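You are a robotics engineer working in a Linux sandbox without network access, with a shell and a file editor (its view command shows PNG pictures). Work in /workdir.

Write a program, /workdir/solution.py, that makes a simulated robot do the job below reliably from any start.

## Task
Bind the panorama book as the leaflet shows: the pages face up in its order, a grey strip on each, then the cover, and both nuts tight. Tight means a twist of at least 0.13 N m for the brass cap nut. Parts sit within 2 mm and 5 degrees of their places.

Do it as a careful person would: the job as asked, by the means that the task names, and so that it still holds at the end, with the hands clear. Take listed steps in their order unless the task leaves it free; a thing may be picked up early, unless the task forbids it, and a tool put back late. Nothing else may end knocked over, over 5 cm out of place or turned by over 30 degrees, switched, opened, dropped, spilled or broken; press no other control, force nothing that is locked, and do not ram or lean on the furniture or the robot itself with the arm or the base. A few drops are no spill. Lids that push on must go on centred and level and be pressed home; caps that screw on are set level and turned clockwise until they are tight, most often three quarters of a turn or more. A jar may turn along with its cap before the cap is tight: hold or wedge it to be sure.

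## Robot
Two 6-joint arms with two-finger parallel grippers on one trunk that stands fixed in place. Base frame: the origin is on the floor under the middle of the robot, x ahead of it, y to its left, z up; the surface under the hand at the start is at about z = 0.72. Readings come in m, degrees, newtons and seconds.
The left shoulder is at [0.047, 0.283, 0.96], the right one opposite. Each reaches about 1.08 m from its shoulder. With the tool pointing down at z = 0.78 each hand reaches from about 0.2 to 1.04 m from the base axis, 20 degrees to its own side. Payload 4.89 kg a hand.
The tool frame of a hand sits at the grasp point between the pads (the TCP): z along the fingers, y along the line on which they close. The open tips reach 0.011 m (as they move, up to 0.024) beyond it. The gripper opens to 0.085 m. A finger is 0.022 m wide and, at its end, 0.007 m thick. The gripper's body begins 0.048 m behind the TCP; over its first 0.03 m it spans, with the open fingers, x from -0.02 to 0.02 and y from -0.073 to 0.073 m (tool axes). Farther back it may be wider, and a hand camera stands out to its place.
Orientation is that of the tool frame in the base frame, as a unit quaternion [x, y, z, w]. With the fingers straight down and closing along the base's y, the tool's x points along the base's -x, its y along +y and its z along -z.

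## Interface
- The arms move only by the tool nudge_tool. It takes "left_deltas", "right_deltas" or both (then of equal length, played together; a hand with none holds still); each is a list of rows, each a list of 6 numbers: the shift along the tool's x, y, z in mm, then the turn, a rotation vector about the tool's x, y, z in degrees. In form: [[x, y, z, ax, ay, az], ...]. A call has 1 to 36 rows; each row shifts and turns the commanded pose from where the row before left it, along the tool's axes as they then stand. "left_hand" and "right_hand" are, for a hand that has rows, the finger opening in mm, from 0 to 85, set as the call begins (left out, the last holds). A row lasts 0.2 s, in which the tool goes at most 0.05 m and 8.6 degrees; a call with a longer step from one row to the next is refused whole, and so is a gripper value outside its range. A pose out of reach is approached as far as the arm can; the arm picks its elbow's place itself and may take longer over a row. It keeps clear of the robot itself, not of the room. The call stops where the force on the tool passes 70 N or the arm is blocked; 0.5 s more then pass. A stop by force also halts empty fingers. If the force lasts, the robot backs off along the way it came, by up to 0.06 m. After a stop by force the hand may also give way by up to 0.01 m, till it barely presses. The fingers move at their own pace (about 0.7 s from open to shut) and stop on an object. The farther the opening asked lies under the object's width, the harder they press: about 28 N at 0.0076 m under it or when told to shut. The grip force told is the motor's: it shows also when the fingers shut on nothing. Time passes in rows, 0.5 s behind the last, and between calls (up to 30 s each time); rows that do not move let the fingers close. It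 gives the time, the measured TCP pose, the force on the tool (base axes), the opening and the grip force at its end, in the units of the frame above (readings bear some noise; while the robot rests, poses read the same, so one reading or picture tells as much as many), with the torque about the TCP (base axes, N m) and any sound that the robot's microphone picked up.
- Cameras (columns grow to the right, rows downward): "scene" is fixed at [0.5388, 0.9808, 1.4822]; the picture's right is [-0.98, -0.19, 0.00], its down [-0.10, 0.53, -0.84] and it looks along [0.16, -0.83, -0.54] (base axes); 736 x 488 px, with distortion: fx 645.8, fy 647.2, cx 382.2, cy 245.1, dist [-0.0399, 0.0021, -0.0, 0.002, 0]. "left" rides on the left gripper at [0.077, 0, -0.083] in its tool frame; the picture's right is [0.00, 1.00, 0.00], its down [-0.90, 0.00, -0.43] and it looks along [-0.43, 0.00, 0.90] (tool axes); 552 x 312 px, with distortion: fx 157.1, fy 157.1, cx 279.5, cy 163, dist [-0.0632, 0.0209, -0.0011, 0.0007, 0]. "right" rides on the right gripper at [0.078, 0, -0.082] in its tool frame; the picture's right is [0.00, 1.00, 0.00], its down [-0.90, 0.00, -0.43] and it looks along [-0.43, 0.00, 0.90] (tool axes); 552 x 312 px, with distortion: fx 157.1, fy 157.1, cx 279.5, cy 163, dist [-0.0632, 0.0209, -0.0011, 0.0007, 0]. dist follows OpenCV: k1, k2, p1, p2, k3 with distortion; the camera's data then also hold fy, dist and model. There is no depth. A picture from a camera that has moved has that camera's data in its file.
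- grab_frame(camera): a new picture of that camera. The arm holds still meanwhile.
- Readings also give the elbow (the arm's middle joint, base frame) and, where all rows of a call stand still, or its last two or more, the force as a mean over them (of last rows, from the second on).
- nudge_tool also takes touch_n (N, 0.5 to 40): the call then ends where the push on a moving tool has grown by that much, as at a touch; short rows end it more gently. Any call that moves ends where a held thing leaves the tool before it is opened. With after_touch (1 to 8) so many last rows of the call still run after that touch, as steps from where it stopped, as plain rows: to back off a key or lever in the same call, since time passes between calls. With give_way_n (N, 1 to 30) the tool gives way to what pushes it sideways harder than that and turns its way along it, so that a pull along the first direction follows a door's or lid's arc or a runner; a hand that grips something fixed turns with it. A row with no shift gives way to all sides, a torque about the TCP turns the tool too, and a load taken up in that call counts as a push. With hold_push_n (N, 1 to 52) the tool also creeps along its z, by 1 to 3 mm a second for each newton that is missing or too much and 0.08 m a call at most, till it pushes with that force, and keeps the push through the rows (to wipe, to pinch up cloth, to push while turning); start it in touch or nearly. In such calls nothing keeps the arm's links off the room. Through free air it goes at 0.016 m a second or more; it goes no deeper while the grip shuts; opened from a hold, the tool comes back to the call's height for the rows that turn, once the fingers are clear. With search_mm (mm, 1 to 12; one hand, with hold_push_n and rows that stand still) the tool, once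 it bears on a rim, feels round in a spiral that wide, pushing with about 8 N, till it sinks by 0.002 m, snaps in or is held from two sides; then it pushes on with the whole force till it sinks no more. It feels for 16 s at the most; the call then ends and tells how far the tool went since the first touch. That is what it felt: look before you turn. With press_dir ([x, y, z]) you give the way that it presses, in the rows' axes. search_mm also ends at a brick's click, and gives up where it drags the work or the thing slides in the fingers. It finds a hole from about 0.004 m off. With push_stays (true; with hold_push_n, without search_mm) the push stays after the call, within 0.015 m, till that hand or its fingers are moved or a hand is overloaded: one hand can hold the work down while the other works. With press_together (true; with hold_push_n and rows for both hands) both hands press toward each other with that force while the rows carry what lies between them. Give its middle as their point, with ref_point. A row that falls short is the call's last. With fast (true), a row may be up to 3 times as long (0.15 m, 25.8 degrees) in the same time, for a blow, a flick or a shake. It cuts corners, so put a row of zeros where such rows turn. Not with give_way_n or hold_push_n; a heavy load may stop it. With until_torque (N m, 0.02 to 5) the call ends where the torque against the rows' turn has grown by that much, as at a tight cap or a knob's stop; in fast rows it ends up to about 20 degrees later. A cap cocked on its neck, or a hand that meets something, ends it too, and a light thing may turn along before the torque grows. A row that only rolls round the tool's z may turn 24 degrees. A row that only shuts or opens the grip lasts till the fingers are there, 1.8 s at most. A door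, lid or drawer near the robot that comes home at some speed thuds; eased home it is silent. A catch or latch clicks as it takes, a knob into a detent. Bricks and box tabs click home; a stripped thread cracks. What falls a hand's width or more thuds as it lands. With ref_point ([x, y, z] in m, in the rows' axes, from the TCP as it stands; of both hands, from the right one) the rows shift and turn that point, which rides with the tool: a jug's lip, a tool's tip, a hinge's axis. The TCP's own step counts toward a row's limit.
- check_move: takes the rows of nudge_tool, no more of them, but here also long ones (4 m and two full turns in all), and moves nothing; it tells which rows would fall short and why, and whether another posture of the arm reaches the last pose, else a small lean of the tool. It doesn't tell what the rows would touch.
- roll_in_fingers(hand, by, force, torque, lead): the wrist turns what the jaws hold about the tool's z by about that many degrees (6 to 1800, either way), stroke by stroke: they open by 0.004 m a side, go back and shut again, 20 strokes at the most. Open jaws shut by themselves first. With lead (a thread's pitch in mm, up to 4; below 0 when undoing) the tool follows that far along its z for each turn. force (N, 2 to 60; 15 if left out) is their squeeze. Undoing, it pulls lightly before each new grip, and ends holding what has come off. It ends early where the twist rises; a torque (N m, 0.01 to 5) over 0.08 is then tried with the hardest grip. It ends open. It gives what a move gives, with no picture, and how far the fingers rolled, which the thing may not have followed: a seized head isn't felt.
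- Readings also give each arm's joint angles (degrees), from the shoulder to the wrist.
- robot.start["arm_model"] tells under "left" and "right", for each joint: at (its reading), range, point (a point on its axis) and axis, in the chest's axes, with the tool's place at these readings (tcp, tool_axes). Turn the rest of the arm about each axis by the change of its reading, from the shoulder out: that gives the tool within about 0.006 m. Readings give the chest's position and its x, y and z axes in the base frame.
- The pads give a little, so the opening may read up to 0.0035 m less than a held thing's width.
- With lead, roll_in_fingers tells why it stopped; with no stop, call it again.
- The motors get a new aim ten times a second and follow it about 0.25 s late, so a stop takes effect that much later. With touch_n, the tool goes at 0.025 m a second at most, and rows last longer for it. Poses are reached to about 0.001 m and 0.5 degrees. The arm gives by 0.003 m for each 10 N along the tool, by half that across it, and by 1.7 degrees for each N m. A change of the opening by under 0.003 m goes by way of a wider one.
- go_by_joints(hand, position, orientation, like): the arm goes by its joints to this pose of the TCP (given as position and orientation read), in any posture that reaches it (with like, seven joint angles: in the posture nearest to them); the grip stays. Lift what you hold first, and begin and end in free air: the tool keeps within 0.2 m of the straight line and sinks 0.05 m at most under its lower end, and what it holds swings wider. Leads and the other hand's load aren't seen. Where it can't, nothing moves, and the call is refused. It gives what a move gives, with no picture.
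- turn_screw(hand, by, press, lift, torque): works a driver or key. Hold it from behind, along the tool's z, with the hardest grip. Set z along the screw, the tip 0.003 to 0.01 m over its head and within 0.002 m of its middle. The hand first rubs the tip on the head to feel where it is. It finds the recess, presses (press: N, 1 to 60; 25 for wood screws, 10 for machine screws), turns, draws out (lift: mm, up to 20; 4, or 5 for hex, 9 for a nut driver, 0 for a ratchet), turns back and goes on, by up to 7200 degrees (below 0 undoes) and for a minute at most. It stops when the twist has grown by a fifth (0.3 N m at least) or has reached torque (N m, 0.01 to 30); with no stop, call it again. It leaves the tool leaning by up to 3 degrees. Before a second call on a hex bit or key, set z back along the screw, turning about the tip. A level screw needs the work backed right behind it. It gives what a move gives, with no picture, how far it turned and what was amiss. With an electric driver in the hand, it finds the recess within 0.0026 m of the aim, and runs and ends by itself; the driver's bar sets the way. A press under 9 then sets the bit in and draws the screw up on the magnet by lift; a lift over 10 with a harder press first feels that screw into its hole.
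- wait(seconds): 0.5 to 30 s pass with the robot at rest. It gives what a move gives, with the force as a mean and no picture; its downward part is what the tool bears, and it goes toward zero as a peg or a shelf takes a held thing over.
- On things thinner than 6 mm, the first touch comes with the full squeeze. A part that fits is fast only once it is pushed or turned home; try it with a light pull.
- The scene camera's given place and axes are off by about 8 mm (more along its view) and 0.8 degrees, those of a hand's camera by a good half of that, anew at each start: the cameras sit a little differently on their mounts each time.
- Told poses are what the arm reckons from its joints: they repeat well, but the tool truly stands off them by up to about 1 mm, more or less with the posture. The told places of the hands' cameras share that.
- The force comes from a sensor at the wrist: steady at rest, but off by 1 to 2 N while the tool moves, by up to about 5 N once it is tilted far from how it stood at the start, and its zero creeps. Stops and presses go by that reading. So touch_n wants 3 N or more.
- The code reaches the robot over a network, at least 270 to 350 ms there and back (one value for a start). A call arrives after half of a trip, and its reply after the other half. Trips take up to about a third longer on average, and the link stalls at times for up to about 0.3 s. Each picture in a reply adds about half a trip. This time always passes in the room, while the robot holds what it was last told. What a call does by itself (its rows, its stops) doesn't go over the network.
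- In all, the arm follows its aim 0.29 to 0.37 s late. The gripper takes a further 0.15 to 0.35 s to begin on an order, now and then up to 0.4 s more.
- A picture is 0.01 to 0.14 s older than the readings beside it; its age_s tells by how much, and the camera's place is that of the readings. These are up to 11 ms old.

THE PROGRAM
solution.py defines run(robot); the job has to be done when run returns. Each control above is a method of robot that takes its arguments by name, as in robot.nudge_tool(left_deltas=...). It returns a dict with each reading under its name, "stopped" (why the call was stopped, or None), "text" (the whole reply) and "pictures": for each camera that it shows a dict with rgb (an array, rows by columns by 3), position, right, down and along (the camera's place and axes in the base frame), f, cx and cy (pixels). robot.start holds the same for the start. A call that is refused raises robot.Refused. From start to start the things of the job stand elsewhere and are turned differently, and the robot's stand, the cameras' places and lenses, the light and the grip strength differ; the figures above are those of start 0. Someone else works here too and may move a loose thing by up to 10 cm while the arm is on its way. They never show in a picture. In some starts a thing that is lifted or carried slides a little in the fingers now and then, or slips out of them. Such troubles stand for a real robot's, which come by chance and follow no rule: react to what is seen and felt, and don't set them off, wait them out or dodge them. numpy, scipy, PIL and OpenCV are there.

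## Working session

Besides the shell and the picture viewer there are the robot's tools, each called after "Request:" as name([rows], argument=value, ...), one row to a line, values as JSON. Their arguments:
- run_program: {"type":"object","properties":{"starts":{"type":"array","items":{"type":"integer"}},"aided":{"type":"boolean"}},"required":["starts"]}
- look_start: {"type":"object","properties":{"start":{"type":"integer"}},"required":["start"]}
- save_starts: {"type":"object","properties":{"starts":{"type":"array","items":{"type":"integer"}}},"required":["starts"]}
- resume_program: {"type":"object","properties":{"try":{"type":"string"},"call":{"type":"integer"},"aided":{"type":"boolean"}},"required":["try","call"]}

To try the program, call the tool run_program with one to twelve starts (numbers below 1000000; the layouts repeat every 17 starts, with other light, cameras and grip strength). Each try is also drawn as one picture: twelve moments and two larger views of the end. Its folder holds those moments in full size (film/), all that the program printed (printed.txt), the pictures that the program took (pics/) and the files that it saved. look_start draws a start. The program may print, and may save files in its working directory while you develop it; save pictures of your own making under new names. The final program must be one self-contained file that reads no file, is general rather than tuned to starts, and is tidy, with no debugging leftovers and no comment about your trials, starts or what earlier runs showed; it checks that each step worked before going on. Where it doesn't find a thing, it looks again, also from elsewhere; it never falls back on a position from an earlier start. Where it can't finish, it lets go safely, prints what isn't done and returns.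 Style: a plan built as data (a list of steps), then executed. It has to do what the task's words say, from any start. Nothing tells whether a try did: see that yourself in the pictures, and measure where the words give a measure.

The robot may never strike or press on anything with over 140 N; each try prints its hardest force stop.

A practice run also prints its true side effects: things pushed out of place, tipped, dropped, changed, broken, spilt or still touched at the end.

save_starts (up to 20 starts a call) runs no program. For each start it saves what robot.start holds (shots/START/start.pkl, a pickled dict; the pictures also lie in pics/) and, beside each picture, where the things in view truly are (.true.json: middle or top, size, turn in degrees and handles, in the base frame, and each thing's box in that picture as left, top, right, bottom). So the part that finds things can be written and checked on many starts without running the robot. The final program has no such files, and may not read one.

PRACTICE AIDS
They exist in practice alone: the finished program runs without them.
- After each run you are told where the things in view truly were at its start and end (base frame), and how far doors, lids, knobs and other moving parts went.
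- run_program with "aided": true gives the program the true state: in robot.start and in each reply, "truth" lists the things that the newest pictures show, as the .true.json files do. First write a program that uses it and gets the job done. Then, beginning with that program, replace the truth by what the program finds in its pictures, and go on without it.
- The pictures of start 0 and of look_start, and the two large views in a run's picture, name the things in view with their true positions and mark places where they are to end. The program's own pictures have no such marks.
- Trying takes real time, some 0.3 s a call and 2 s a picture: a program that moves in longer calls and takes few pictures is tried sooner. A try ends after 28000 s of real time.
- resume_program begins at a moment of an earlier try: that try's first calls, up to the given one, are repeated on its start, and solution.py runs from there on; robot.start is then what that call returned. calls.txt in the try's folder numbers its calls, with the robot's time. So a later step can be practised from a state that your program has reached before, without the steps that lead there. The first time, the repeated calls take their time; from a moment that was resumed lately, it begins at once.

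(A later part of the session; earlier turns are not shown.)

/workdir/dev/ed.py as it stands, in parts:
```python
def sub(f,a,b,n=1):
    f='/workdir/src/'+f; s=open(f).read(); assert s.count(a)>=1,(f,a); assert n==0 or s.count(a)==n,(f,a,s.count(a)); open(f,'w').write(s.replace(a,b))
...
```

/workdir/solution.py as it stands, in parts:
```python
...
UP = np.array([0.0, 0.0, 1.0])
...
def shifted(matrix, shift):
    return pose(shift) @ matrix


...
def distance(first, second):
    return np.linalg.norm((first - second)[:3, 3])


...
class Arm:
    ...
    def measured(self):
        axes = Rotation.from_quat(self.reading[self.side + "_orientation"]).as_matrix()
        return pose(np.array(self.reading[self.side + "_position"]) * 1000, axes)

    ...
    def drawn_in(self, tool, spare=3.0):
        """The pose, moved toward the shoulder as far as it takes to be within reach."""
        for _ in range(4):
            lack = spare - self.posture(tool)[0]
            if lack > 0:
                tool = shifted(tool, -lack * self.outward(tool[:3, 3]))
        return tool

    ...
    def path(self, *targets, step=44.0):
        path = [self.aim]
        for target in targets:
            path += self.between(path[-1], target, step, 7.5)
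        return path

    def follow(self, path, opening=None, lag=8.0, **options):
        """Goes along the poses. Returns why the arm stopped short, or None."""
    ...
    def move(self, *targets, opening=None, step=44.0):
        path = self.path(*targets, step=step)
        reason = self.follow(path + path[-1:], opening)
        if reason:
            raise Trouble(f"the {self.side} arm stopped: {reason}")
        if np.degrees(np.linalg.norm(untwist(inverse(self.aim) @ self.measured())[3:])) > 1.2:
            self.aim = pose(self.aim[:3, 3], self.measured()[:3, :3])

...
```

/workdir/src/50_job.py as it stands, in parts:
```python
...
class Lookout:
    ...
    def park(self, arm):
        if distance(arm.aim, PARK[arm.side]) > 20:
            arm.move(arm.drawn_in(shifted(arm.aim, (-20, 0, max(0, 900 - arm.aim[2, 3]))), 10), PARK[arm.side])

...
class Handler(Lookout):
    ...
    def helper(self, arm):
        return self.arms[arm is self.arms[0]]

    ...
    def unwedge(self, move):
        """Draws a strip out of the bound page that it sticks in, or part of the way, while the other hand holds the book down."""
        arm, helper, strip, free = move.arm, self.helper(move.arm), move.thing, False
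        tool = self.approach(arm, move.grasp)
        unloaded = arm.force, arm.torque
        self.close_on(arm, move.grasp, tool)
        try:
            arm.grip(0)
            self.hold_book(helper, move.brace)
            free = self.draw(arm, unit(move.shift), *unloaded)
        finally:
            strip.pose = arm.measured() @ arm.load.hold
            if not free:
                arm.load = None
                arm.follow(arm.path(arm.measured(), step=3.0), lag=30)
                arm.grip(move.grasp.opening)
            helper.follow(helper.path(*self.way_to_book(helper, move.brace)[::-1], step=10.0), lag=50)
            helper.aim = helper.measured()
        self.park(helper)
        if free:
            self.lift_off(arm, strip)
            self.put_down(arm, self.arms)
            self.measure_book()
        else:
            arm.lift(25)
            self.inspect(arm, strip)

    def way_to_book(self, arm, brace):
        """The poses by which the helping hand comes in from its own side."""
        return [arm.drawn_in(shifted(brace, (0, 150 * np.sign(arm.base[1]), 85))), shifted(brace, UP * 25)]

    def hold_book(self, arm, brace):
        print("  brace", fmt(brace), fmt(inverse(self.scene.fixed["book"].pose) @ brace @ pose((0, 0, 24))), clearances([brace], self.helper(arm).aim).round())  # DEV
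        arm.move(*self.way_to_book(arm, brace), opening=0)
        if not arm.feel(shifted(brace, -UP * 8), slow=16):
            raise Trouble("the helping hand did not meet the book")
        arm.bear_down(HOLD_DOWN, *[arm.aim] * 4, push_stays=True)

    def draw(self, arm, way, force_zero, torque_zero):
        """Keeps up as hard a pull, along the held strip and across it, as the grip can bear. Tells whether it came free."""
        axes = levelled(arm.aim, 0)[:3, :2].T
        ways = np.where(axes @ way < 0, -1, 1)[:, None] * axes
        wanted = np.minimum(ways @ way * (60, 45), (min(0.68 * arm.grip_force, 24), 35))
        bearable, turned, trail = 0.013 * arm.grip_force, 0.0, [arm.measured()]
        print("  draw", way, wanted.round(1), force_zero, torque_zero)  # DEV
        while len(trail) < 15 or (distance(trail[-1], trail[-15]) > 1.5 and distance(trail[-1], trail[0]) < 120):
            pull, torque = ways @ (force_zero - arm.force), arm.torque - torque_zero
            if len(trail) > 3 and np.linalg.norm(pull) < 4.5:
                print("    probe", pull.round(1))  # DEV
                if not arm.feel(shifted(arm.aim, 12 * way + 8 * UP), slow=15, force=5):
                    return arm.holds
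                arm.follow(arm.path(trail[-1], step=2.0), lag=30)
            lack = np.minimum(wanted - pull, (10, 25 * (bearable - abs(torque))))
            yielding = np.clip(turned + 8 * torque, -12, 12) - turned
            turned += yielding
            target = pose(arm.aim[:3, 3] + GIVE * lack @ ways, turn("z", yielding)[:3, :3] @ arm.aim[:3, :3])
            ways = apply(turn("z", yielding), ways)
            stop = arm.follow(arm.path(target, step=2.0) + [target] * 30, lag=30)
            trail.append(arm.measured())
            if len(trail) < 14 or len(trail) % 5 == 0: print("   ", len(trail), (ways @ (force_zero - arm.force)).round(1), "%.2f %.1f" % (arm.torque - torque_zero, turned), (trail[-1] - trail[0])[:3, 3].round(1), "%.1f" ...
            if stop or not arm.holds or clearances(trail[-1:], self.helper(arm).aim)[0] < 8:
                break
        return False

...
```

```bash
cd /workdir; sed -n 1,447p src/50_job.py
```

```text
# ----------------------------------------------------------------------- moving about, looking

PARK = {"left": tool_pose((500, 600, 1020), 0), "right": tool_pose((500, -600, 1020), 0)}
# Where each camera looks down from to survey the table: x, y, yaw and outward lean.
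SURVEY = {"right": ((600, -430, 0, 0), (740, -430, 0, 0), (840, -430, 0, 15), (830, -170, 0, 18),
                    (730, -170, 0, 0), (600, -170, 0, 0), (720, -290, 90, 0), (760, -160, -90, 0)),
          "left": ((600, 280, 0, 0), (740, 280, 0, 0), (840, 280, 0, 15), (810, 50, 0, 22),
                   (720, 50, 0, 0), (600, 50, 0, 0), (720, 40, 90, 0), (760, 220, -90, 0))}
# Each new survey is made from elsewhere: its shift in x and y, and its height.
SURVEY_SHIFTS = ((0, 0, 975), (-20, 60, 960), (10, -50, 990))
WIDE = 85.0


def fmt(matrix):  # DEV
    return "(%.1f %.1f %.1f | %.1f %.1f %.1f)" % (*matrix[:3, 3], *np.degrees(untwist(matrix)[3:]))  # DEV


class Lookout:
    """Moves the two hands over the table and keeps the scene up to date."""

    def __init__(self, robot):
        self.robot = robot
        self.arms = [Arm(robot, side) for side in ("right", "left")]
        self.scene, self.books, self.surveys = None, {}, 0

    def relief(self, without=None):
        """The heights of all things but one; a strip that it hides may as well stick in it as lie under it."""
        things = self.scene.everything if self.scene else []
        return Relief([replace(thing, pose=shifted(thing.pose, UP * 3)) if without and thing.under == without.kind else thing
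                       for thing in things if thing is not without])

    def travel(self, arm, target, opening=None):
        """Takes the hand to the target, no higher over the things than it has to go."""
        for other in self.arms:
            if other is not arm:
                self.park(other)
        points = np.vstack([gripper_points(width) for width in (arm.opening, opening or arm.opening)]
                           + ([apply(arm.load.hold, arm.load.shape.sole)] if arm.load else []))
        relief = self.relief()
        for back, rise in itertools.product((0, 40, 120), range(0, 160, 10)):
            height = (max if arm.load else min)(arm.aim[2, 3], target[2, 3]) + rise
            first, second = (arm.drawn_in(shifted(end, (-back, 0, max(height - end[2, 3], 0)))) for end in (arm.aim, target))
            room = relief.room([first] + arm.between(first, second, 6.0, 3.0), points, 4)
            if room.min() > 12 or (len(room) < 6 and room.min() > max(2, min(room[0], room[-1]) - 1)):
                break
        arm.move(first, second, target, opening=opening, step=30.0 if arm.load else 44.0)

    def park(self, arm):
        if distance(arm.aim, PARK[arm.side]) > 20:
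            arm.move(arm.drawn_in(shifted(arm.aim, (-20, 0, max(0, 900 - arm.aim[2, 3]))), 10), PARK[arm.side])

    def viewpoints(self, arm, centre, yaw, spread=55):
        """Two poses from which the hand's camera sees a place well."""
        relief = self.relief()
        for back, lean, turned in itertools.product((0, 50, 120, 250), np.radians(range(0, 46, 5)), (0, 180)):
            outward = arm.outward(centre)
            frame = twist(np.r_[centre - back * outward, lean * np.cross(outward, UP)]) @ turn("z", yaw + turned)
            tools = [frame @ pose((52, y, 78)) @ FINGERS_DOWN for y in (-spread, spread)]
            rooms = relief.room(tools, gripper_points(WIDE), 4)
            tools = [shifted(tool, UP * max(0, 14 - room)) for tool, room in zip(tools, rooms)]
            if rooms.min() > -60 and all(arm.reaches(tool, 6) for tool in tools):
                return sorted(tools, key=lambda tool: distance(tool, arm.aim))
        raise Trouble("there is no place to look from")

    def look_from(self, arm, tools):
        views = []
        for tool in tools:
            self.travel(arm, tool, WIDE)
            views.append(arm.look())
        return views

    def inspect(self, arm, thing, yaw=None):
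        yaw = yaw_and_lean(arm.aim)[0] if yaw is None else yaw
        views = self.look_from(arm, self.viewpoints(arm, thing.centre, yaw))
        found = self.scene.review(thing, views)
        if found and found.tumble == 90:
            ends = self.viewpoints(arm, found.centre, heading(found.pose) + 90, 115)
            found = self.scene.review(found, views + self.look_from(arm, ends))
        print("inspect", arm.side[0], thing.kind, thing.centre.round(), "->", [(t.centre.round(1).tolist(), round(slope(t.pose)) + t.tumble, round(t.score, 2)) for t in [found] if t])  # DEV

    def sweep(self, arm):
        tools = []
        for x, y, yaw, lean in SURVEY[arm.side]:
            place = np.array([x, y, 0.0]) + SURVEY_SHIFTS[self.surveys % len(SURVEY_SHIFTS)]
            tool = tool_pose((0, 0, 0), yaw, np.radians(lean) * np.cross(arm.outward(place), UP)[:2])
            tools.append(arm.drawn_in(shifted(tool, place - (tool @ arm.camera.told)[:3, 3]), 8))
        return self.look_from(arm, tools)

    def survey(self):
        """Looks over the whole table; the first time, it also calibrates the cameras and finds the book."""
        sweeps = [self.sweep(arm) for arm in self.arms]
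        views = sum(sweeps, [])
        self.surveys += 1
        if not self.scene:
            for arm, own in zip(self.arms, sweeps):
                arm.camera.calibrate(own)
            scene = Scene(views)
            if "book" not in scene.fixed:
                raise Trouble("the book is not to be seen")
            self.scene = scene
        self.scene.update(views)
        print("survey", [(t.kind[:3], *t.centre[:2].round().astype(int).tolist(), round(t.score, 1)) for t in self.scene.things])  # DEV
        if not self.books:
            self.measure_book()

    def measure_book(self):
        """Measures the book with each arm that can work on it, from where it will do that."""
        for arm in self.arms[::-1]:
            book = self.scene.fixed["book"]
            tools = [book.pose @ turn("z", flip) @ pose((0, y, POST + 26)) @ FINGERS_DOWN for flip in (0, 180) for y in (-35, 35)]
            tools = [arm.drawn_in(tool, 6) for tool in tools]
            if max(np.linalg.norm((tool - book.pose)[:2, 3]) for tool in tools) < 80:
                views = self.look_from(arm, tools)
                if self.scene.stack:
                    book = Thing("book", self.posts_in(views, book.pose), book.score)
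                else:
                    book = measure(book, views, 0.5)
                self.scene.fixed["book"], self.books[arm.side] = book, book.pose
                self.scene.search_wedged(views)
                print("book", arm.side, fmt(book.pose), "%.2f" % book.score, fmt(inverse(book.pose) @ self.posts_in(views, book.pose)))  # DEV
        if not self.books:
            raise Trouble("the book is out of reach")

    def posts_in(self, views, book):
        """The book's pose, going by what is left to be seen of its posts."""
        shape = copy.copy(SHAPES["book"])
        shape.set_edges(posts(self.scene.level))
        return fit_edges(shape, book, views, shape.play * SLIDING)


# ---------------------------------------------------------------------------- handling the parts

SQUEEZE = 5.5
# How far a held part may lie from where it is thought to be: if all went well, and if it slid.
HELD_PLAY = np.r_[2.0, 0.3, 0.7, np.radians((1.0, 0.5, 0.3))]
SLID_PLAY = np.r_[5.0, 0.4, 3.0, np.radians((3.0, 6.0, 0.4))]
# What detours cost, on the scale of the grasps.
RELAY, DRAG, ASIDE, RETRY = 6.0, 11.0, 14.0, 4.0
# The push that keeps the book in its jig (N), and how far an arm gives sideways (mm for each N).
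HOLD_DOWN, GIVE = 35.0, 0.45


@dataclass
class Load:
    """A held part: its pose in the tool frame as last seen, and as it was when it last moved there."""
    kind: str
    width: float
    hold: np.ndarray
    anchor: np.ndarray

    @property
    def shape(self):
        return SHAPES[self.kind]

    @property
    def askew(self):
        return self.hold[2, 2] > -0.68


@dataclass
class Move:
    """The next thing to do to a loose part: to take it by a grasp, with the other hand as a brace or not, or to slide it along."""
    cost: float
    arm: Arm
    thing: Thing
    tool: np.ndarray
    grasp: Grasp = None
    brace: np.ndarray = None
    shift: np.ndarray = None
    rubs: bool = False


class Handler(Lookout):
    """Gets parts into a hand, by way of moving them or others first if it has to."""

    def __init__(self, robot):
        super().__init__(robot)
        self.failures = []

    def fetch(self, kind, takers, usable):
        """Ends with a part of this kind in one of the takers' hands, held in a usable way."""
        surveyed = False
        for _ in range(14):
            move = self.next_move(kind, usable)
            if not surveyed and (not move or (move.cost > DRAG and self.missing(kind))):
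                self.search(kind)
                surveyed = True
            elif not move:
                break
            elif not move.thing.seen_by(move.arm.camera):
                self.inspect(move.arm, move.thing, yaw_and_lean(move.tool)[0])
            elif not move.grasp:
                self.drag(move)
            elif move.brace is not None:
                self.unwedge(move)
            else:
                self.pick(move.arm, move.grasp)
                if move.thing.kind == kind and usable(move.arm, move.arm.load, self.relief()):
                    self.failures.clear()
                    return move.arm
                self.put_down(move.arm, takers if move.thing.kind == kind else self.arms)
        raise Trouble(f"found no {kind} part that can be taken")

    def missing(self, kind):
        """Whether fewer parts of a kind are known than there must be."""
        known = sum(thing.kind == kind for thing in self.scene.things + self.scene.stack)
        return known < {"strip": len(PAGE_ORDER), "nut": 2}.get(kind, 1)

    def search(self, kind):
        """Looks all over the table again and, if a part is still missing, on the book."""
        self.forget_closeups()
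        self.survey()
        if self.missing(kind):
            thing = Thing(kind, shifted(self.scene.fixed["book"].pose, UP * self.scene.level))
            self.scene.things.append(thing)
            self.inspect(self.nearest_arm(thing), thing, 90 * self.surveys)

    def nearest_arm(self, thing):
        return max(self.arms, key=lambda arm: arm.posture(tool_pose(thing.centre, 0))[0])

    def next_move(self, kind, usable):
        """The cheapest move toward taking such a part; what is clearly seen to lie on the book goes first."""
        things = self.scene.on_book()
        moves = [move for thing in things for move in self.moves(thing, usable if thing.kind == kind else None)]
        if not moves and all(thing.score < 0.5 for thing in things):
            moves = [move for thing in self.scene.of_kind(kind) for move in self.moves(thing, usable)]
        print("  moves", [(m.thing.kind[:3], int(m.thing.centre[1]), m.arm.side[0], "g" if m.grasp else "d", round(m.cost, 1)) for m in sorted(moves, key=lambda m: m.cost)[:4]])  # DEV
        return min(moves, key=lambda move: move.cost, default=None)

    def moves(self, thing, usable, depth=0):
        """What can be done to take a thing, or to clear the way to it."""
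        if self.scene.holder(thing):
            return self.braced_moves(thing)
        others = self.scene.lying_on(thing) if depth < 2 else []
        moves = [] if others else self.own_moves(thing, usable)
        if not others and not depth and all(move.cost > ASIDE for move in moves):
            others = [other for other in self.scene.of_kind(*RISE)
                      if other is not thing and Relief([other]).room(levelled(thing.pose, TABLE), thing.shape.sole, 12) < -1]
            if not thing.closeups:
                moves.append(Move(ASIDE, self.nearest_arm(thing), thing, tool_pose(thing.centre, heading(thing.pose))))
        return moves + [replace(move, cost=move.cost + ASIDE) for other in others for move in self.moves(other, None, depth + 1)]

    def retries(self, tool, radius=12):
        return RETRY * sum(distance(tool, failed) < radius for failed in self.failures)

    def ranked(self, options):
        """The grasps with their costs, the cheapest first. Failures count most against the very spot."""
        costs = [grasp.cost + self.retries(grasp.tool) + self.retries(grasp.tool, 100) / 2 for grasp in options]
        return sorted(zip(costs, options), key=lambda pair: pair[0])

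    def braced_moves(self, strip):
        """For each arm, the best grasp of a wedged strip that leaves room for the other hand on the book."""
        relief, moves = self.relief(strip), []
        options, shift = self.ranked(grasps(strip, relief)), strip.pose[:3, :3] @ way_out(strip, self.scene.holder(strip))
        for arm in self.arms:
            braces, wrist = self.braces(self.helper(arm)), (0, 0, -arm.hand_length, 1)
            for cost, grasp in options if len(braces) else ():
                fitting = braces[((grasp.tool - braces) @ wrist)[:, 1] * np.sign(arm.base[1]) > 150]
                way = [shifted(grasp.tool, shift * share) for share in np.linspace(0, 1, 8)]
                if len(fitting) and relief.room(way, gripper_points(grasp.width), 0).min() > -2:
                    fitting = fitting[np.minimum(clearances(fitting, way[0]), clearances(fitting, way[-1])) > 25]
                    if len(fitting) and arm.reaches(way[0], 20) and arm.reaches(way[-1], 20):
                        moves.append(Move(cost - strip.seen_by(arm.camera), arm, strip, grasp.tool, grasp, fitting[0], shift))
                        break
        return moves

    def own_moves(self, thing, usable):
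        relief, whole = self.relief(thing), self.relief()
        options, moves = self.ranked(grasps(thing, relief) + pinches(thing, relief)), []
        for arm in self.arms:
            bias = (8 * max(0.0, 0.65 - thing.score) - 0.002 * arm.posture(tool_pose(thing.centre, 0))[0]
                    - 1.0 * thing.seen_by(arm.camera)
                    - 1.0 * any(lies_on(thing, other) for other in self.scene.of_kind(*RISE) if other is not thing))
            best = None
            for cost, grasp in options:
                if best and cost + bias >= best.cost:
                    break
                if arm.reaches(grasp.tool, 6):
                    direct = not usable or usable(arm, Load(thing.kind, grasp.width, grasp.hold, grasp.hold), whole)
                    if direct or not best:
                        best = Move(cost + bias + RELAY * (not direct), arm, thing, grasp.tool, grasp)
            if not best or best.cost > DRAG:
                moves += [replace(move, cost=move.cost + bias) for move in self.drags(arm, thing, relief)]
            moves += [best] if best else []
        return moves

    def slides(self, thing, relief):
        """The shifts, the shortest first, that take a part to where the fingers get round it. Walls may guide it a little."""
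        shape = thing.shape
        flat = levelled(thing.pose, apply(thing.pose, shape.corners)[:, 2].min())
        keel = shape.sole * (1, 1 - 3 / shape.corners[:, 1].max(), 1)
        angles = sorted([*range(-180, 180, 15), -177, -3, 3, 177], key=lambda angle: abs(abs(angle) - 90))
        for length, angle in itertools.product(range(20, 156, 15), angles):
            shift = length * (flat @ turn("z", angle))[:3, 0]
            end = shifted(flat, shift)
            way = poses(np.linspace(5 * unit(shift), shift, length // 5)) @ thing.pose
            spots = [spot for spot in end @ poses(lattice((0, -40, 40, -55, 55), [0], [0])) if relief.room(spot, finger_zone(thing.kind), 2) > -2.5]
            takes = (spot @ pose((0, 0, 25)) @ turn("y", pitch) @ FINGERS_DOWN for spot in spots for pitch in (0, -14, 14))
            if (relief.room(way, keel, 0).min() > -2.5 and self.scene.inside_table(apply(end, shape.sole)[None]).mean() > 15
                    and any(arm.posture(take)[0] > 15 for take in takes for arm in self.arms)):
                yield shift

    def drags(self, arm, thing, relief):
        """The cheapest way, if there is one, to slide a part to a better place."""
        best, itself = Move(np.inf, arm, thing, None), Relief([thing])
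        for shift in self.slides(thing, relief) if thing.kind != "nut" else ():
            basis = DRAG + np.linalg.norm(shift) / 50
            if basis >= best.cost:
                break
            for costs, tools, stroke, rubs in pushes(thing, shift, arm.outward(thing.centre)):
                costs = costs + basis + self.retries(tools[0]) + self.retries(tools[0], 60) / 2
                keep = (costs < best.cost) & (rubs or itself.room(tools, SHUT_FINGERS, 2) > -1)
                ways = poses(np.linspace(0 * stroke, stroke, 16)) @ tools[keep, None]
                clear = [relief.room(ways, SHUT_FINGERS, margin).min(1) > (0.5 if rubs else -1) for margin in (0, 2)]
                for cost, way in sorted(zip((costs[keep] + 3 * ~clear[1])[clear[0]], ways[clear[0]]), key=lambda option: option[0]):
                    if cost < best.cost and arm.reaches(way[0], 6) and arm.reaches(way[-1], 6):
                        best = Move(cost, arm, thing, way[0], shift=stroke, rubs=rubs)
        return [best] if best.cost < np.inf else []

    def drag(self, move):
        """Sets the shut fingers on a part or behind it, and slides it along."""
        arm, thing = move.arm, move.thing
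        print("drag", thing.kind, arm.side, move.rubs, fmt(thing.pose), move.shift.round(), fmt(inverse(thing.pose) @ move.tool @ FINGERS_DOWN))  # DEV
        self.failures.append(move.tool)
        self.travel(arm, arm.drawn_in(shifted(move.tool, UP * 25)), 0)
        self.home_in(arm, shifted(move.tool, UP * 12), 0.7)
        touched = arm.feel(shifted(arm.aim, -UP * (20 if move.rubs else 13.5)), slow=14)
        print("  touch", touched, fmt(inverse(move.tool) @ arm.measured()))  # DEV
        start = arm.aim
        if touched and (move.rubs or start[2, 3] > move.tool[2, 3] + 2.5):
            arm.bear_down(6, shifted(start, move.shift))
        elif not move.rubs:
            arm.feel(shifted(start, move.shift), slow=0, force=12)
        print("  dragged", fmt(inverse(move.tool) @ arm.measured()), arm.force.round(1), arm.reading["stopped"])  # DEV
        thing.pose = shifted(thing.pose, 0.7 * (arm.aim - start)[:3, 3] * (1, 1, 0))
        arm.lift(25)
        self.forget_closeups()
        self.inspect(arm, thing)

    def forget_closeups(self):
        for thing in self.scene.things:
            thing.closeups = ()

    def home_in(self, arm, target, tolerance=0.45):
        """Brings the tool, or the holes of the part that it holds, right over their places."""
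        for slack in (0.0, 0.0, 0.1, 0.2, 0.35, 0.5, np.inf):
            view = arm.look()
            hold, points = np.eye(4), [(0, 0, tip_reach(arm.opening))]
            if arm.load:
                self.see_load(arm, view)
                hold, points = arm.load.hold, hole_places(arm.load.kind)
            errors = apply(view.tool @ hold, points) - apply(target, points)
            print("    home", errors.round(1).tolist())  # DEV
            if max(np.linalg.norm(errors[:, :2], axis=1).max(), np.abs(errors[:, 2]).max() - 0.8) < tolerance + slack:
                return
            correction = untwist(inverse(view.tool) @ target @ inverse(hold))
            arm.move(arm.aim @ twist(correction * np.r_[np.where(np.abs(correction[:3]) < 2, 0.7, 1), 0.8, 0.8, 0.8]))

    def pick(self, arm, grasp):
        self.close_on(arm, grasp, self.approach(arm, grasp))
        self.lift_off(arm, grasp.thing)

    def approach(self, arm, grasp):
        """Brings the open fingers over a part, with a last look on the way. Returns the pose to close them in."""
        thing = grasp.thing
        print("pick", thing.kind, arm.side, fmt(thing.pose), "%.2f" % thing.score, "cost %.1f w %.0f/%.0f" % (grasp.cost, grasp.width, grasp.opening), grasp.lands, fmt(inverse(grasp.hold) @ FINGERS_DOWN))  # DEV
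        self.forget_closeups()
        self.travel(arm, arm.drawn_in(grasp.tool @ pose((0, 0, -25))), grasp.opening)
        views = self.scene.masked([arm.look()], thing)
        place = thing.pose if slope(thing.pose @ TUMBLES[thing.tumble]) > 40 else fit_edges(thing.shape, thing.pose, views, thing.shape.play * SLIDING)
        shown, score = rate(Thing(thing.kind, place), views)
        print("  last look", fmt(inverse(thing.pose) @ place), "%.2f %.2f" % (shown, score))  # DEV
        if distance(place, thing.pose) > 3 or (shown > 0.4 and score < 0.5 * min(thing.score, 1) and slope(place) < 40):
            raise Trouble(f"the {thing.kind} part has moved")
        tool = place @ inverse(thing.pose) @ grasp.tool
        self.failures.append(tool)
        if grasp.opening - grasp.width < 5 or grasp.width < 10:
            self.home_in(arm, tool @ pose((0, 0, -18)), 0.5)
        else:
            arm.move(tool @ pose((0, 0, -18)))
        return tool

    def close_on(self, arm, grasp, tool):
        """Lowers the open fingers and closes them; where their tips meet something, they keep in touch with it."""
        def short():
            return tip_reach(grasp.width) - tip_reach(arm.opening) - (inverse(tool) @ arm.measured())[2, 3]

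        growth = tip_reach(grasp.width) - tip_reach(grasp.opening)
        goal = arm.aim @ pose((0, 0, 18))
        if arm.feel(goal @ pose((0, 0, (growth + 4) * grasp.lands)), slow=11):
            print("  touch", fmt(inverse(tool) @ arm.measured()), "growth %.1f" % growth)  # DEV
            arm.press()
            print("  press", fmt(inverse(tool) @ arm.measured()), arm.force.round(1), "short %.1f" % short())  # DEV
            if grasp.width > 10 and (short() > 1 or grasp.opening - grasp.width < 7):
                # The back of a finger may rest on something: half closed, the fingers can go deeper.
                arm.press(min(grasp.width + 2, grasp.opening - 3.1))
                arm.press()
                print("  press", fmt(inverse(tool) @ arm.measured()), arm.force.round(1), "short %.1f" % short())  # DEV
            if short() > grasp.slack:
                raise Trouble("the fingers came down on something")
            if self.scene.inside_table(apply(tool, [lattice([0], (-grasp.opening / 2, grasp.opening / 2), [24])])).min() < 2:
                # A finger that hangs beyond the table must not catch on its edge.
                arm.lift(1.2)
                arm.grip(grasp.width - SQUEEZE)
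            else:
                arm.press(grasp.width - SQUEEZE)
        else:
            arm.move(goal @ pose((0, 0, 1.5 * grasp.lands)))
            print("  no touch", fmt(inverse(tool) @ arm.measured()), "growth %.1f" % growth)  # DEV
            arm.grip(grasp.width - SQUEEZE)
        hold = shifted(grasp.hold, (inverse(arm.measured()) @ tool)[:3, 3] * (1, 0, 1))
        print("  grip %.1f" % arm.opening, arm.grip_force, fmt(inverse(tool) @ arm.measured()), arm.force.round(1))  # DEV
        arm.load = Load(grasp.thing.kind, grasp.width, hold, hold)
        if not arm.holds:
            arm.load = None
            arm.grip(grasp.opening)
            raise Trouble(f"the fingers missed the {grasp.thing.kind} part")

    def lift_off(self, arm, thing):
        self.scene.things.remove(thing)
        arm.lift(25, step=6.0)
        view, load = arm.look(), arm.load
        if load.kind == "strip" and not load.askew:
            # The long edges do not tell where along its length a strip is held.
            holds = {x: load.anchor @ pose((x, 0, 0)) for x in range(-60, 61, 3)}
            best = max(holds, key=lambda x: rate(Thing("strip", view.tool @ holds[x]), [view])[1] + 0.12 * (x == 0))
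            print("    along", best)  # DEV
            load.anchor = holds[best]
        self.see_load(arm, view)
        self.failures.pop()

    def helper(self, arm):
        return self.arms[arm is self.arms[0]]

    def braces(self, arm):
        """The poses in which this arm's shut fingers can hold the book down, the most central and upright first."""
        book, side, relief = self.scene.fixed["book"].pose, np.sign(arm.base[1]), self.relief()
        top = max(page.pose[2, 3] for page in self.scene.stack if page.kind in PAGE_ORDER) + PAGE
        tools = []
        for aside, lean, forward, yaw in lattice((0, 15, 30, 45), (10, 20, 30, 38), (0, 15), (-90, 90, 0, 180)):
            point = np.r_[apply(book, (aside * side * np.sign(book[1, 0]), -4, 0))[:2], top + 11 * np.sin(np.radians(lean))]
            tools.append(tool_pose(point, yaw, np.radians((-side * lean, -forward))) @ pose((0, 0, -tip_reach(0))))
        rooms = relief.room([shifted(tool, UP * 5) for tool in tools], SHUT_FINGERS, 3)
        return np.array([tool for tool, room in zip(tools, rooms) if room > 0 and arm.reaches(shifted(tool, UP * 30), 6) and arm.reaches(tool, 6)])
```

```bash
cd /workdir; sed -n 511,829p src/50_job.py
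```

```text
    def see_load(self, arm, view):
        """Measures how the part lies in the fingers."""
        load = arm.load
        if not arm.holds:
            raise Trouble(f"the {load.kind} part is not in the fingers")
        if load.askew:
            return
        start = view.tool @ load.anchor
        play = load.shape.play > 0
        place = fit_edges(load.shape, start, [view], HELD_PLAY * play, (2.5, 2))
        slid = settle(Thing(load.kind, start), [view], SLID_PLAY * play).pose
        slid = fit_edges(load.shape, slid, [view], SLID_PLAY * play)
        met = [edges_met(load.shape, p, view) for p in (place, slid)]  # DEV
        print("    held", fmt(inverse(start) @ place), fmt(inverse(start) @ slid), "met %.0f %.0f" % tuple(met), "%.2f" % rate(Thing(load.kind, place), [view])[1])  # DEV
        leap = np.linalg.norm(apply(slid, load.shape.corners) - apply(place, load.shape.corners), axis=1).max()
        if load.kind == "nut":
            place = slid
        elif edges_met(load.shape, slid, view) > edges_met(load.shape, place, view) + 3 + 0.7 * leap:
            place, load.anchor = slid, inverse(view.tool) @ slid
        load.hold = inverse(view.tool) @ place

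    def free_places(self, kind, near):
        """Level poses in which a part can lie by itself, each with a cost, the cheapest first."""
        options = [(3.0, pose((x, y, TABLE)) @ turn("z", yaw))
                   for x, y, yaw in lattice(range(620, 921, 15), range(-390, 391, 15), range(0, 360, 30))]
        for rest, flip in itertools.product(self.scene.of_kind(*RESTS), (0, 180)):
            options += [(2.0, rest.pose @ pose((x, y, BOARD)) @ turn("z", flip + 90)) for x, y in lattice(range(-30, 31, 10), range(-40, 41, 20))]
            if kind != "nut":
                options += [(0.0, rest.pose @ pose((0, y, RAIL)) @ turn("z", flip)) for y in range(-85, 86, 10)]
        costs, places = (np.array(column) for column in zip(*options))
        relief, shape = self.relief(), SHAPES[kind]
        inside = self.scene.inside_table(np.array([apply(place, shape.corners) for place in places])).min(1)
        free = (relief.room(places, shape.sole, 4) > -0.5) & (inside > 8) & (np.abs(places[:, 1, 3]) < 400)
        costs, places = costs[free], places[free]
        costs += np.linalg.norm(places[:, :3, 3] - near, axis=1) / 100 + 8 * (relief.room(places, finger_zone(kind), 5) < -0.5)
        return sorted(zip(costs, places), key=lambda pair: pair[0])

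    def put_down(self, arm, takers):
        """Lays the held part where it is easy to take again for one of these arms. If it hangs steeply, its lower edge is set down first."""
        load, relief = arm.load, self.relief()
        hold = load.hold @ turn("z", 90 * (load.kind == "nut"))
        roll = np.degrees(np.arctan2(-hold[2, 1], -hold[2, 2]))
        edge = pose((0, -np.sign(roll) * load.shape.corners[:, 1].max(), 0))
        points = np.vstack([apply(load.hold, load.shape.corners), gripper_points(load.width + 10, load.width)])
        best = np.inf, None, None
        for cost, place in self.free_places(load.kind, arm.aim[:3, 3]):
            if cost >= best[0]:
                break
            cost += 12 * all(taker.posture(tool_pose(place[:3, 3] + UP * 25, 0))[0] < (140 if abs(roll) > 80 else 25) for taker in takers)
            for lean in {"strip": (25,), "nut": (40, 33)}.get(load.kind, (40, 25)):
                tool = place @ edge @ turn("x", roll - np.clip(roll, -lean, lean)) @ inverse(edge) @ inverse(hold)
                raised = max(0.0, -relief.room(tool, points, 2))
                total = cost + (raised / 5) ** 2 + (40 - lean) / 10
                if total < best[0] and arm.reaches(shifted(tool, UP * (raised + 20)), 6) and arm.reaches(tool @ pose((0, 0, -25)), 6):
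                    best = total, place, shifted(tool, UP * raised)
        _, place, tool = best
        if place is None:
            raise Trouble(f"there is no room to lay the {load.kind} part down")
        print("put down", load.kind, fmt(place), "roll %.0f cost %.1f" % (roll, best[0]), fmt(inverse(place) @ tool @ load.hold))  # DEV
        self.travel(arm, shifted(tool, UP * 15))
        self.see_load(arm, arm.look())
        if arm.feel(shifted(arm.aim, -UP * (14.5 + 4 * load.askew)), slow=10):
            arm.lift(1.5)
        self.let_go(arm, place)

    def let_go(self, arm, place):
        """Opens the fingers and takes them off a part that is to come to lie in this pose."""
        load, arm.load = arm.load, None
        thing = Thing(load.kind, place, 0.7)
        self.scene.things.append(thing)
        arm.grip(load.width + 9)
        if load.askew:
            arm.move(arm.aim @ pose((0, 0, -25)), step=5.0)
        arm.lift(30)
        return thing

    def recover(self):
        """Frees the hands after a mishap, and looks for a part that has fallen."""
        for arm in self.arms:
            if arm.aim[2, 3] < TABLE + 130:
                arm.follow(arm.path(arm.drawn_in(shifted(arm.aim, UP * 30)), step=6.0))
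            if arm.holds:
                self.put_down(arm, self.arms)
            elif arm.load:
                thing = Thing(arm.load.kind, levelled(arm.aim @ arm.load.hold, TABLE))
                thing.pose = shifted(thing.pose, -UP * self.relief().room(thing.pose, thing.shape.sole, 0))
                arm.load = None
                self.scene.things.append(thing)
                self.inspect(arm, thing)


# ----------------------------------------------------------------------------------- binding

HOVER = POST + 3
NUT_WIDTH = 2 * NUT_RADIUS
STROKE = 320.0
SEATED_TORQUE, HOME_TORQUE, PROOF_TORQUE = 0.08, 0.22, 0.15


def hole_places(kind):
    if kind == "nut":
        return np.zeros((1, 3))
    return lattice((-HOLE_X, HOLE_X), [0 if kind == "strip" else HOLE_Y], [0])


def seats(book, kind, height):
    """The poses in which a flat part fits on the posts, with its underside this far over the back cover."""
    if kind == "strip":
        return [book @ pose((0, HOLE_Y, height)) @ turn("z", flip) for flip in (0, 180)]
    return [book @ pose((0, 0, height))]


class Binder(Handler):
    """The steps of the plan."""

    def __init__(self, robot):
        super().__init__(robot)
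        self.nuts = {}

    def way_in(self, arm, load, relief):
        """For a part held like this: its pose over the posts, and how far it can be lowered from there."""
        ways = []
        for seat in seats(self.books[arm.side], load.kind, HOVER) if arm.side in self.books else ():
            tool = seat @ inverse(load.hold)
            if tool[2, 2] < -0.6 and abs(tool[2, 1]) < 0.2 and arm.reaches(tool, 6):
                drop = min(relief.room(tool, gripper_points(load.width + 9, load.width), 2), HOVER - self.scene.level) - 0.7
                if drop > max(8, HOVER - self.scene.level - 12) and arm.reaches(shifted(tool, -UP * drop), 6):
                    ways.append((-arm.posture(tool)[0], len(ways), seat, drop))
        return min(ways)[2:] if ways else None

    def thread(self, part):
        if any(self.bind(thing) for thing in self.scene.of_kind(part) if thing.score > 0.6):
            return
        arm = self.fetch(part, [arm for arm in self.arms if arm.side in self.books], self.way_in)
        seat = self.lower_on_posts(arm)
        thing = self.let_go(arm, seat)
        yaw = yaw_and_lean(arm.aim)[0]
        views = self.look_from(arm, self.viewpoints(arm, thing.centre, yaw))
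        bound = self.check_seat(thing, seat, views)
        if not bound or part in PAGE_ORDER:
            across = self.look_from(arm, self.viewpoints(arm, thing.centre, yaw + 90))
            if not bound and not self.check_seat(thing, seat, across):
                self.scene.review(thing, across)
                raise Trouble(f"the {part} part does not lie on the posts")
            views += across
        self.scene.search_wedged(views)

    def check_seat(self, thing, seat, views):
        seen = measure(Thing(thing.kind, seat), views, 0)
        thing.pose, thing.score, thing.closeups = seen.pose, seen.score, tuple(views)
        return thing.score > 0.45 and self.bind(thing)

    def lower_on_posts(self, arm):
        for _ in range(4):
            way = self.way_in(arm, arm.load, self.relief())
            if not way:
                break
            hover, drop = way
            self.travel(arm, arm.drawn_in(shifted(hover, UP * 6) @ inverse(arm.load.hold)))
            self.home_in(arm, hover)
            touched = arm.feel(shifted(arm.aim, -UP * 8), slow=9)
            view = arm.look()
            self.see_load(arm, view)
            holes = hole_places(arm.load.kind)
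            sunk = apply(view.tool @ arm.load.hold, holes) - apply(hover, holes)
            print("  down", touched, sunk.round(1).tolist(), arm.force.round(1))  # DEV
            if sunk[:, 2].max() < -5.5 and np.abs(sunk[:, :2]).max() < 2.5:
                touched = arm.feel(shifted(arm.aim, -UP * max(1.0, drop + sunk[:, 2].mean())), slow=10)
                print("  seated", touched, "%.1f" % drop, fmt(inverse(hover) @ arm.measured() @ arm.load.hold), arm.force.round(1))  # DEV
                return shifted(hover, UP * (self.scene.level - HOVER))
            arm.lift(6 - sunk[:, 2].min(), step=3.0)
        self.put_down(arm, self.arms)
        self.measure_book()
        raise Trouble("the holes did not take the posts")

    def bind(self, thing):
        """Counts a part as bound if close views show it lying in its place on the posts."""
        holes = hole_places(thing.kind)
        for arm in self.arms:
            if arm.side in self.books and thing.seen_by(arm.camera):
                for seat in seats(self.books[arm.side], thing.kind, self.scene.level):
                    errors = np.abs(apply(thing.pose, holes) - apply(seat, holes)).max(0)
                    if errors[0] < 20: print("  seat", errors.round(1), "%.2f" % thing.score)  # DEV
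                    if np.all(errors < (3.5, 3.5, 6)):
                        self.scene.things.remove(thing)
                        self.scene.stack.append(Thing(thing.kind, seat))
                        return True
        return False

    def over_post(self, arm, post, height):
        """The tool upright over a post, with its tips this far over the back cover and the wrist wound back."""
        tool = tool_pose(apply(self.books[arm.side], hole_places("cover")[post] + UP * (height + tip_reach(NUT_WIDTH))), 0)
        return tool @ turn("z", arm.posture(tool)[1] - STROKE / 2)

    def turners(self, post):
        """The arms that have reach and room to turn a nut on a post, the best first."""
        arms, relief = [], self.relief()
        for arm in (arm for arm in self.arms if arm.side in self.books):
            tools = [self.over_post(arm, post, HOVER + 3) @ turn("z", angle) for angle in range(0, 360, 10)]
            if arm.reaches(self.over_post(arm, post, self.scene.level), 4) and relief.room(tools, gripper_points(NUT_WIDTH + 9), 2).min() > 0:
                arms.append((-arm.posture(tools[0])[0], len(arms), arm))
        if not arms:
            raise Trouble("the post is out of reach")
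        return [arm for *_, arm in sorted(arms)]

    def screw(self, post):
        if post not in self.nuts:
            self.start_nut(post)
        for _ in range(9):
            arm = self.take_nut(post, NUT_WIDTH - SQUEEZE)
            if arm.roll(STROKE, 23, hold_push_n=3, until_torque=SEATED_TORQUE):
                break
            print("  stroke", (arm.measured() - self.over_post(arm, post, self.scene.level))[:3, 3].round(1), arm.force.round(1), arm.torque)  # DEV
        self.leave_nut(arm)

    def start_nut(self, post):
        """Sets a nut level on a post and gives it its first turn under a light push."""
        turners = self.turners(post)
        arm = self.fetch("nut", turners, lambda arm, load, relief: arm in turners and not load.askew and slope(load.hold) < 1.5)
        seat = (pose(apply(self.books[arm.side], hole_places("cover")[post] + UP * self.scene.level))
                @ turn("z", heading(self.over_post(arm, post, 0) @ arm.load.hold)))
        hover = shifted(seat, UP * (HOVER - self.scene.level))
        self.travel(arm, arm.drawn_in(shifted(hover, UP * 6) @ inverse(arm.load.hold)))
        self.home_in(arm, hover)
        if distance(arm.load.hold, arm.load.anchor) > 2.2:
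            raise Trouble("the nut has slid in the fingers")
        if not arm.feel(shifted(arm.aim, -UP * 9), slow=10):
            raise Trouble("the nut did not meet the post")
        print("  nut touch", (arm.measured() @ arm.load.hold - hover)[:3, 3].round(1), arm.force.round(1))  # DEV
        axis = pose((arm.aim @ arm.load.hold)[:3, 3])
        binds = arm.follow([axis @ turn("z", -angle) @ inverse(axis) @ arm.aim for angle in np.linspace(0, 300, 37)],
                           hold_push_n=4, until_torque=0.1)
        arm.aim = arm.measured()
        print("  nut start", binds, (arm.measured() @ arm.load.hold - hover)[:3, 3].round(1), arm.force.round(1))  # DEV
        if binds:
            arm.roll(arm.posture(arm.aim)[1] - STROKE / 2 - 6, 8)
            raise Trouble("the nut binds on the post")
        arm.load = None
        self.nuts[post] = Thing("nut", seat)
        self.scene.stack.append(self.nuts[post])

    def take_nut(self, post, opening):
        """Takes a new grip on the nut on a post, with the wrist wound back. Returns the arm."""
        arm = min(self.turners(post), key=lambda arm: distance(arm.aim, self.nuts[post].pose) > 100)
        tool = self.over_post(arm, post, self.scene.level + 5)
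        if distance(arm.aim, tool) > 12:
            self.travel(arm, arm.drawn_in(shifted(tool, UP * 22)), NUT_WIDTH + 9)
            self.home_in(arm, shifted(tool, UP * 18), 1.0)
            if arm.feel(shifted(arm.aim, -UP * 18), slow=12):
                raise Trouble("the fingers came down on the nut")
        else:
            arm.grip(NUT_WIDTH + 9)
            arm.roll(arm.posture(arm.aim)[1] - STROKE / 2, 23)
            arm.aim = arm.measured()
            arm.move(tool)
        arm.grip(opening)
        if abs(arm.opening - NUT_WIDTH) > 2:
            nut = self.nuts.pop(post)
            self.scene.stack.remove(nut)
            arm.load = Load("nut", NUT_WIDTH, inverse(tool) @ nut.pose, np.eye(4))
            self.inspect(arm, self.let_go(arm, nut.pose))
            raise Trouble("the nut has come off the post")
        return arm

    def tighten(self, post):
        """Turns a nut home with the hardest grip, then checks with a new grip that it bears enough twist."""
        for _ in range(2):
            stop = self.take_nut(post, 0).roll(70, 4, until_torque=HOME_TORQUE)
            print("  home", stop)  # DEV
            if stop:
                break
        arm = self.take_nut(post, 0)
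        stop = arm.roll(60, 2.5, until_torque=PROOF_TORQUE)
        print("  proof %.0f" % arm.posture(arm.measured())[1], arm.grip_force, arm.torque, stop)  # DEV
        self.leave_nut(arm)
        if "torque" not in (stop or ""):
            raise Trouble("the nut does not get tight")

    def leave_nut(self, arm):
        arm.grip(NUT_WIDTH + 9)
        arm.lift(25)

    def withdraw(self):
        for arm in self.arms:
            self.park(arm)


ATTEMPTS = 10


def attempt(job, step):
    """Tries a step till it works. Returns the last trouble if it never does."""
    action, last = getattr(job, step["do"]), None
    for _ in range(ATTEMPTS):
        try:
            if last:
                job.recover()
            return action(**{name: value for name, value in step.items() if name != "do"})
        except (Trouble, job.robot.Refused) as trouble:
            print("TROUBLE", trouble)  # DEV
            last = trouble
    return last


def execute(job, steps):
    for index, step in enumerate(steps):
        checkpoint(job, step)  # DEV
        trouble = attempt(job, step)
        if trouble:
            attempt(job, {"do": "recover"})
            attempt(job, {"do": "withdraw"})
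            print(f"Stopped: {trouble}. Not done:", "; ".join(" ".join(map(str, left.values())) for left in steps[index:]))
            return
    print("The book is bound.")


def run(robot):
    execute(Binder(robot), PLAN)
```

```bash
cd /workdir/dev; cat > /tmp/e1.py <<'EOF'
from ed import *
sub('50_job.py', '''            helper.follow(helper.path(*self.way_to_book(helper, move.brace)[::-1], step=10.0), lag=50)
            helper.aim = helper.measured()
        self.park(helper)
''', '''            self.leave_book(helper, move.brace)
''')
sub('50_job.py', '''    def way_to_book(self, arm, brace):
        """The poses by which the helping hand comes in from its own side."""
        return [arm.drawn_in(shifted(brace, (0, 150 * np.sign(arm.base[1]), 85))), shifted(brace, UP * 25)]

''', '''    def beside(self, arm, brace, height):
        """The pose by way of which the helping hand comes and goes on its own side."""
        return arm.drawn_in(shifted(brace, (0, 150 * np.sign(arm.base[1]), height)))

''')
sub('50_job.py', '''        arm.move(*self.way_to_book(arm, brace), opening=0)
''', '''        arm.move(self.beside(arm, brace, 85), shifted(brace, UP * 25), opening=0)
''')
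sub('50_job.py', '''    def draw(self, arm, way, force_zero, torque_zero):
''', '''    def leave_book(self, arm, brace):
        if distance(arm.aim, brace) < 40:
            arm.follow(arm.path(arm.drawn_in(shifted(arm.aim, UP * 45)), self.beside(arm, brace, 105), step=10.0), lag=50)
            arm.aim = arm.measured()
        self.park(arm)

    def draw(self, arm, way, force_zero, torque_zero):
''')
EOF
python3 /tmp/e1.py; cd ..; python3 dev/mk.py; sed -i 's/^ATTEMPTS = 10/ATTEMPTS = 6/' solution.py; python3 -m py_compile solution.py; python3 -m pyflakes solution.py 2>&1 | head; sed -n 445,492p src/50_job.py; cp -r src dev/src_037
```

```text
python3.13: No module named pyflakes
        rooms = relief.room([shifted(tool, UP * 5) for tool in tools], SHUT_FINGERS, 3)
        return np.array([tool for tool, room in zip(tools, rooms) if room > 0 and arm.reaches(shifted(tool, UP * 30), 6) and arm.reaches(tool, 6)])

    def unwedge(self, move):
        """Draws a strip out of the bound page that it sticks in, or part of the way, while the other hand holds the book down."""
        arm, helper, strip, free = move.arm, self.helper(move.arm), move.thing, False
        tool = self.approach(arm, move.grasp)
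        unloaded = arm.force, arm.torque
        self.close_on(arm, move.grasp, tool)
        try:
            arm.grip(0)
            self.hold_book(helper, move.brace)
            free = self.draw(arm, unit(move.shift), *unloaded)
        finally:
            strip.pose = arm.measured() @ arm.load.hold
            if not free:
                arm.load = None
                arm.follow(arm.path(arm.measured(), step=3.0), lag=30)
                arm.grip(move.grasp.opening)
            helper.follow(helper.path(*self.way_to_book(helper, move.brace)[::-1], step=10.0), lag=50)
            helper.aim = helper.measured()
        self.park(helper)
        if free:
            self.lift_off(arm, strip)
            self.put_down(arm, self.arms)
            self.measure_book()
        else:
            arm.lift(25)
            self.inspect(arm, strip)

    def way_to_book(self, arm, brace):
        """The poses by which the helping hand comes in from its own side."""
        return [arm.drawn_in(shifted(brace, (0, 150 * np.sign(arm.base[1]), 85))), shifted(brace, UP * 25)]

    def hold_book(self, arm, brace):
        print("  brace", fmt(brace), fmt(inverse(self.scene.fixed["book"].pose) @ brace @ pose((0, 0, 24))), clearances([brace], self.helper(arm).aim).round())  # DEV
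        arm.move(*self.way_to_book(arm, brace), opening=0)
        if not arm.feel(shifted(brace, -UP * 8), slow=16):
            raise Trouble("the helping hand did not meet the book")
        arm.bear_down(HOLD_DOWN, *[arm.aim] * 4, push_stays=True)

    def draw(self, arm, way, force_zero, torque_zero):
        """Keeps up as hard a pull, along the held strip and across it, as the grip can bear. Tells whether it came free."""
        axes = levelled(arm.aim, 0)[:3, :2].T
        ways = np.where(axes @ way < 0, -1, 1)[:, None] * axes
        wanted = np.minimum(ways @ way * (60, 45), (min(0.68 * arm.grip_force, 24), 35))
        bearable, turned, trail = 0.013 * arm.grip_force, 0.0, [arm.measured()]
        print("  draw", way, wanted.round(1), force_zero, torque_zero)  # DEVTraceback (most recent call last):
  File "/tmp/e1.py", line 1, in <module>
    from ed import *
ModuleNotFoundError: No module named 'ed'
```

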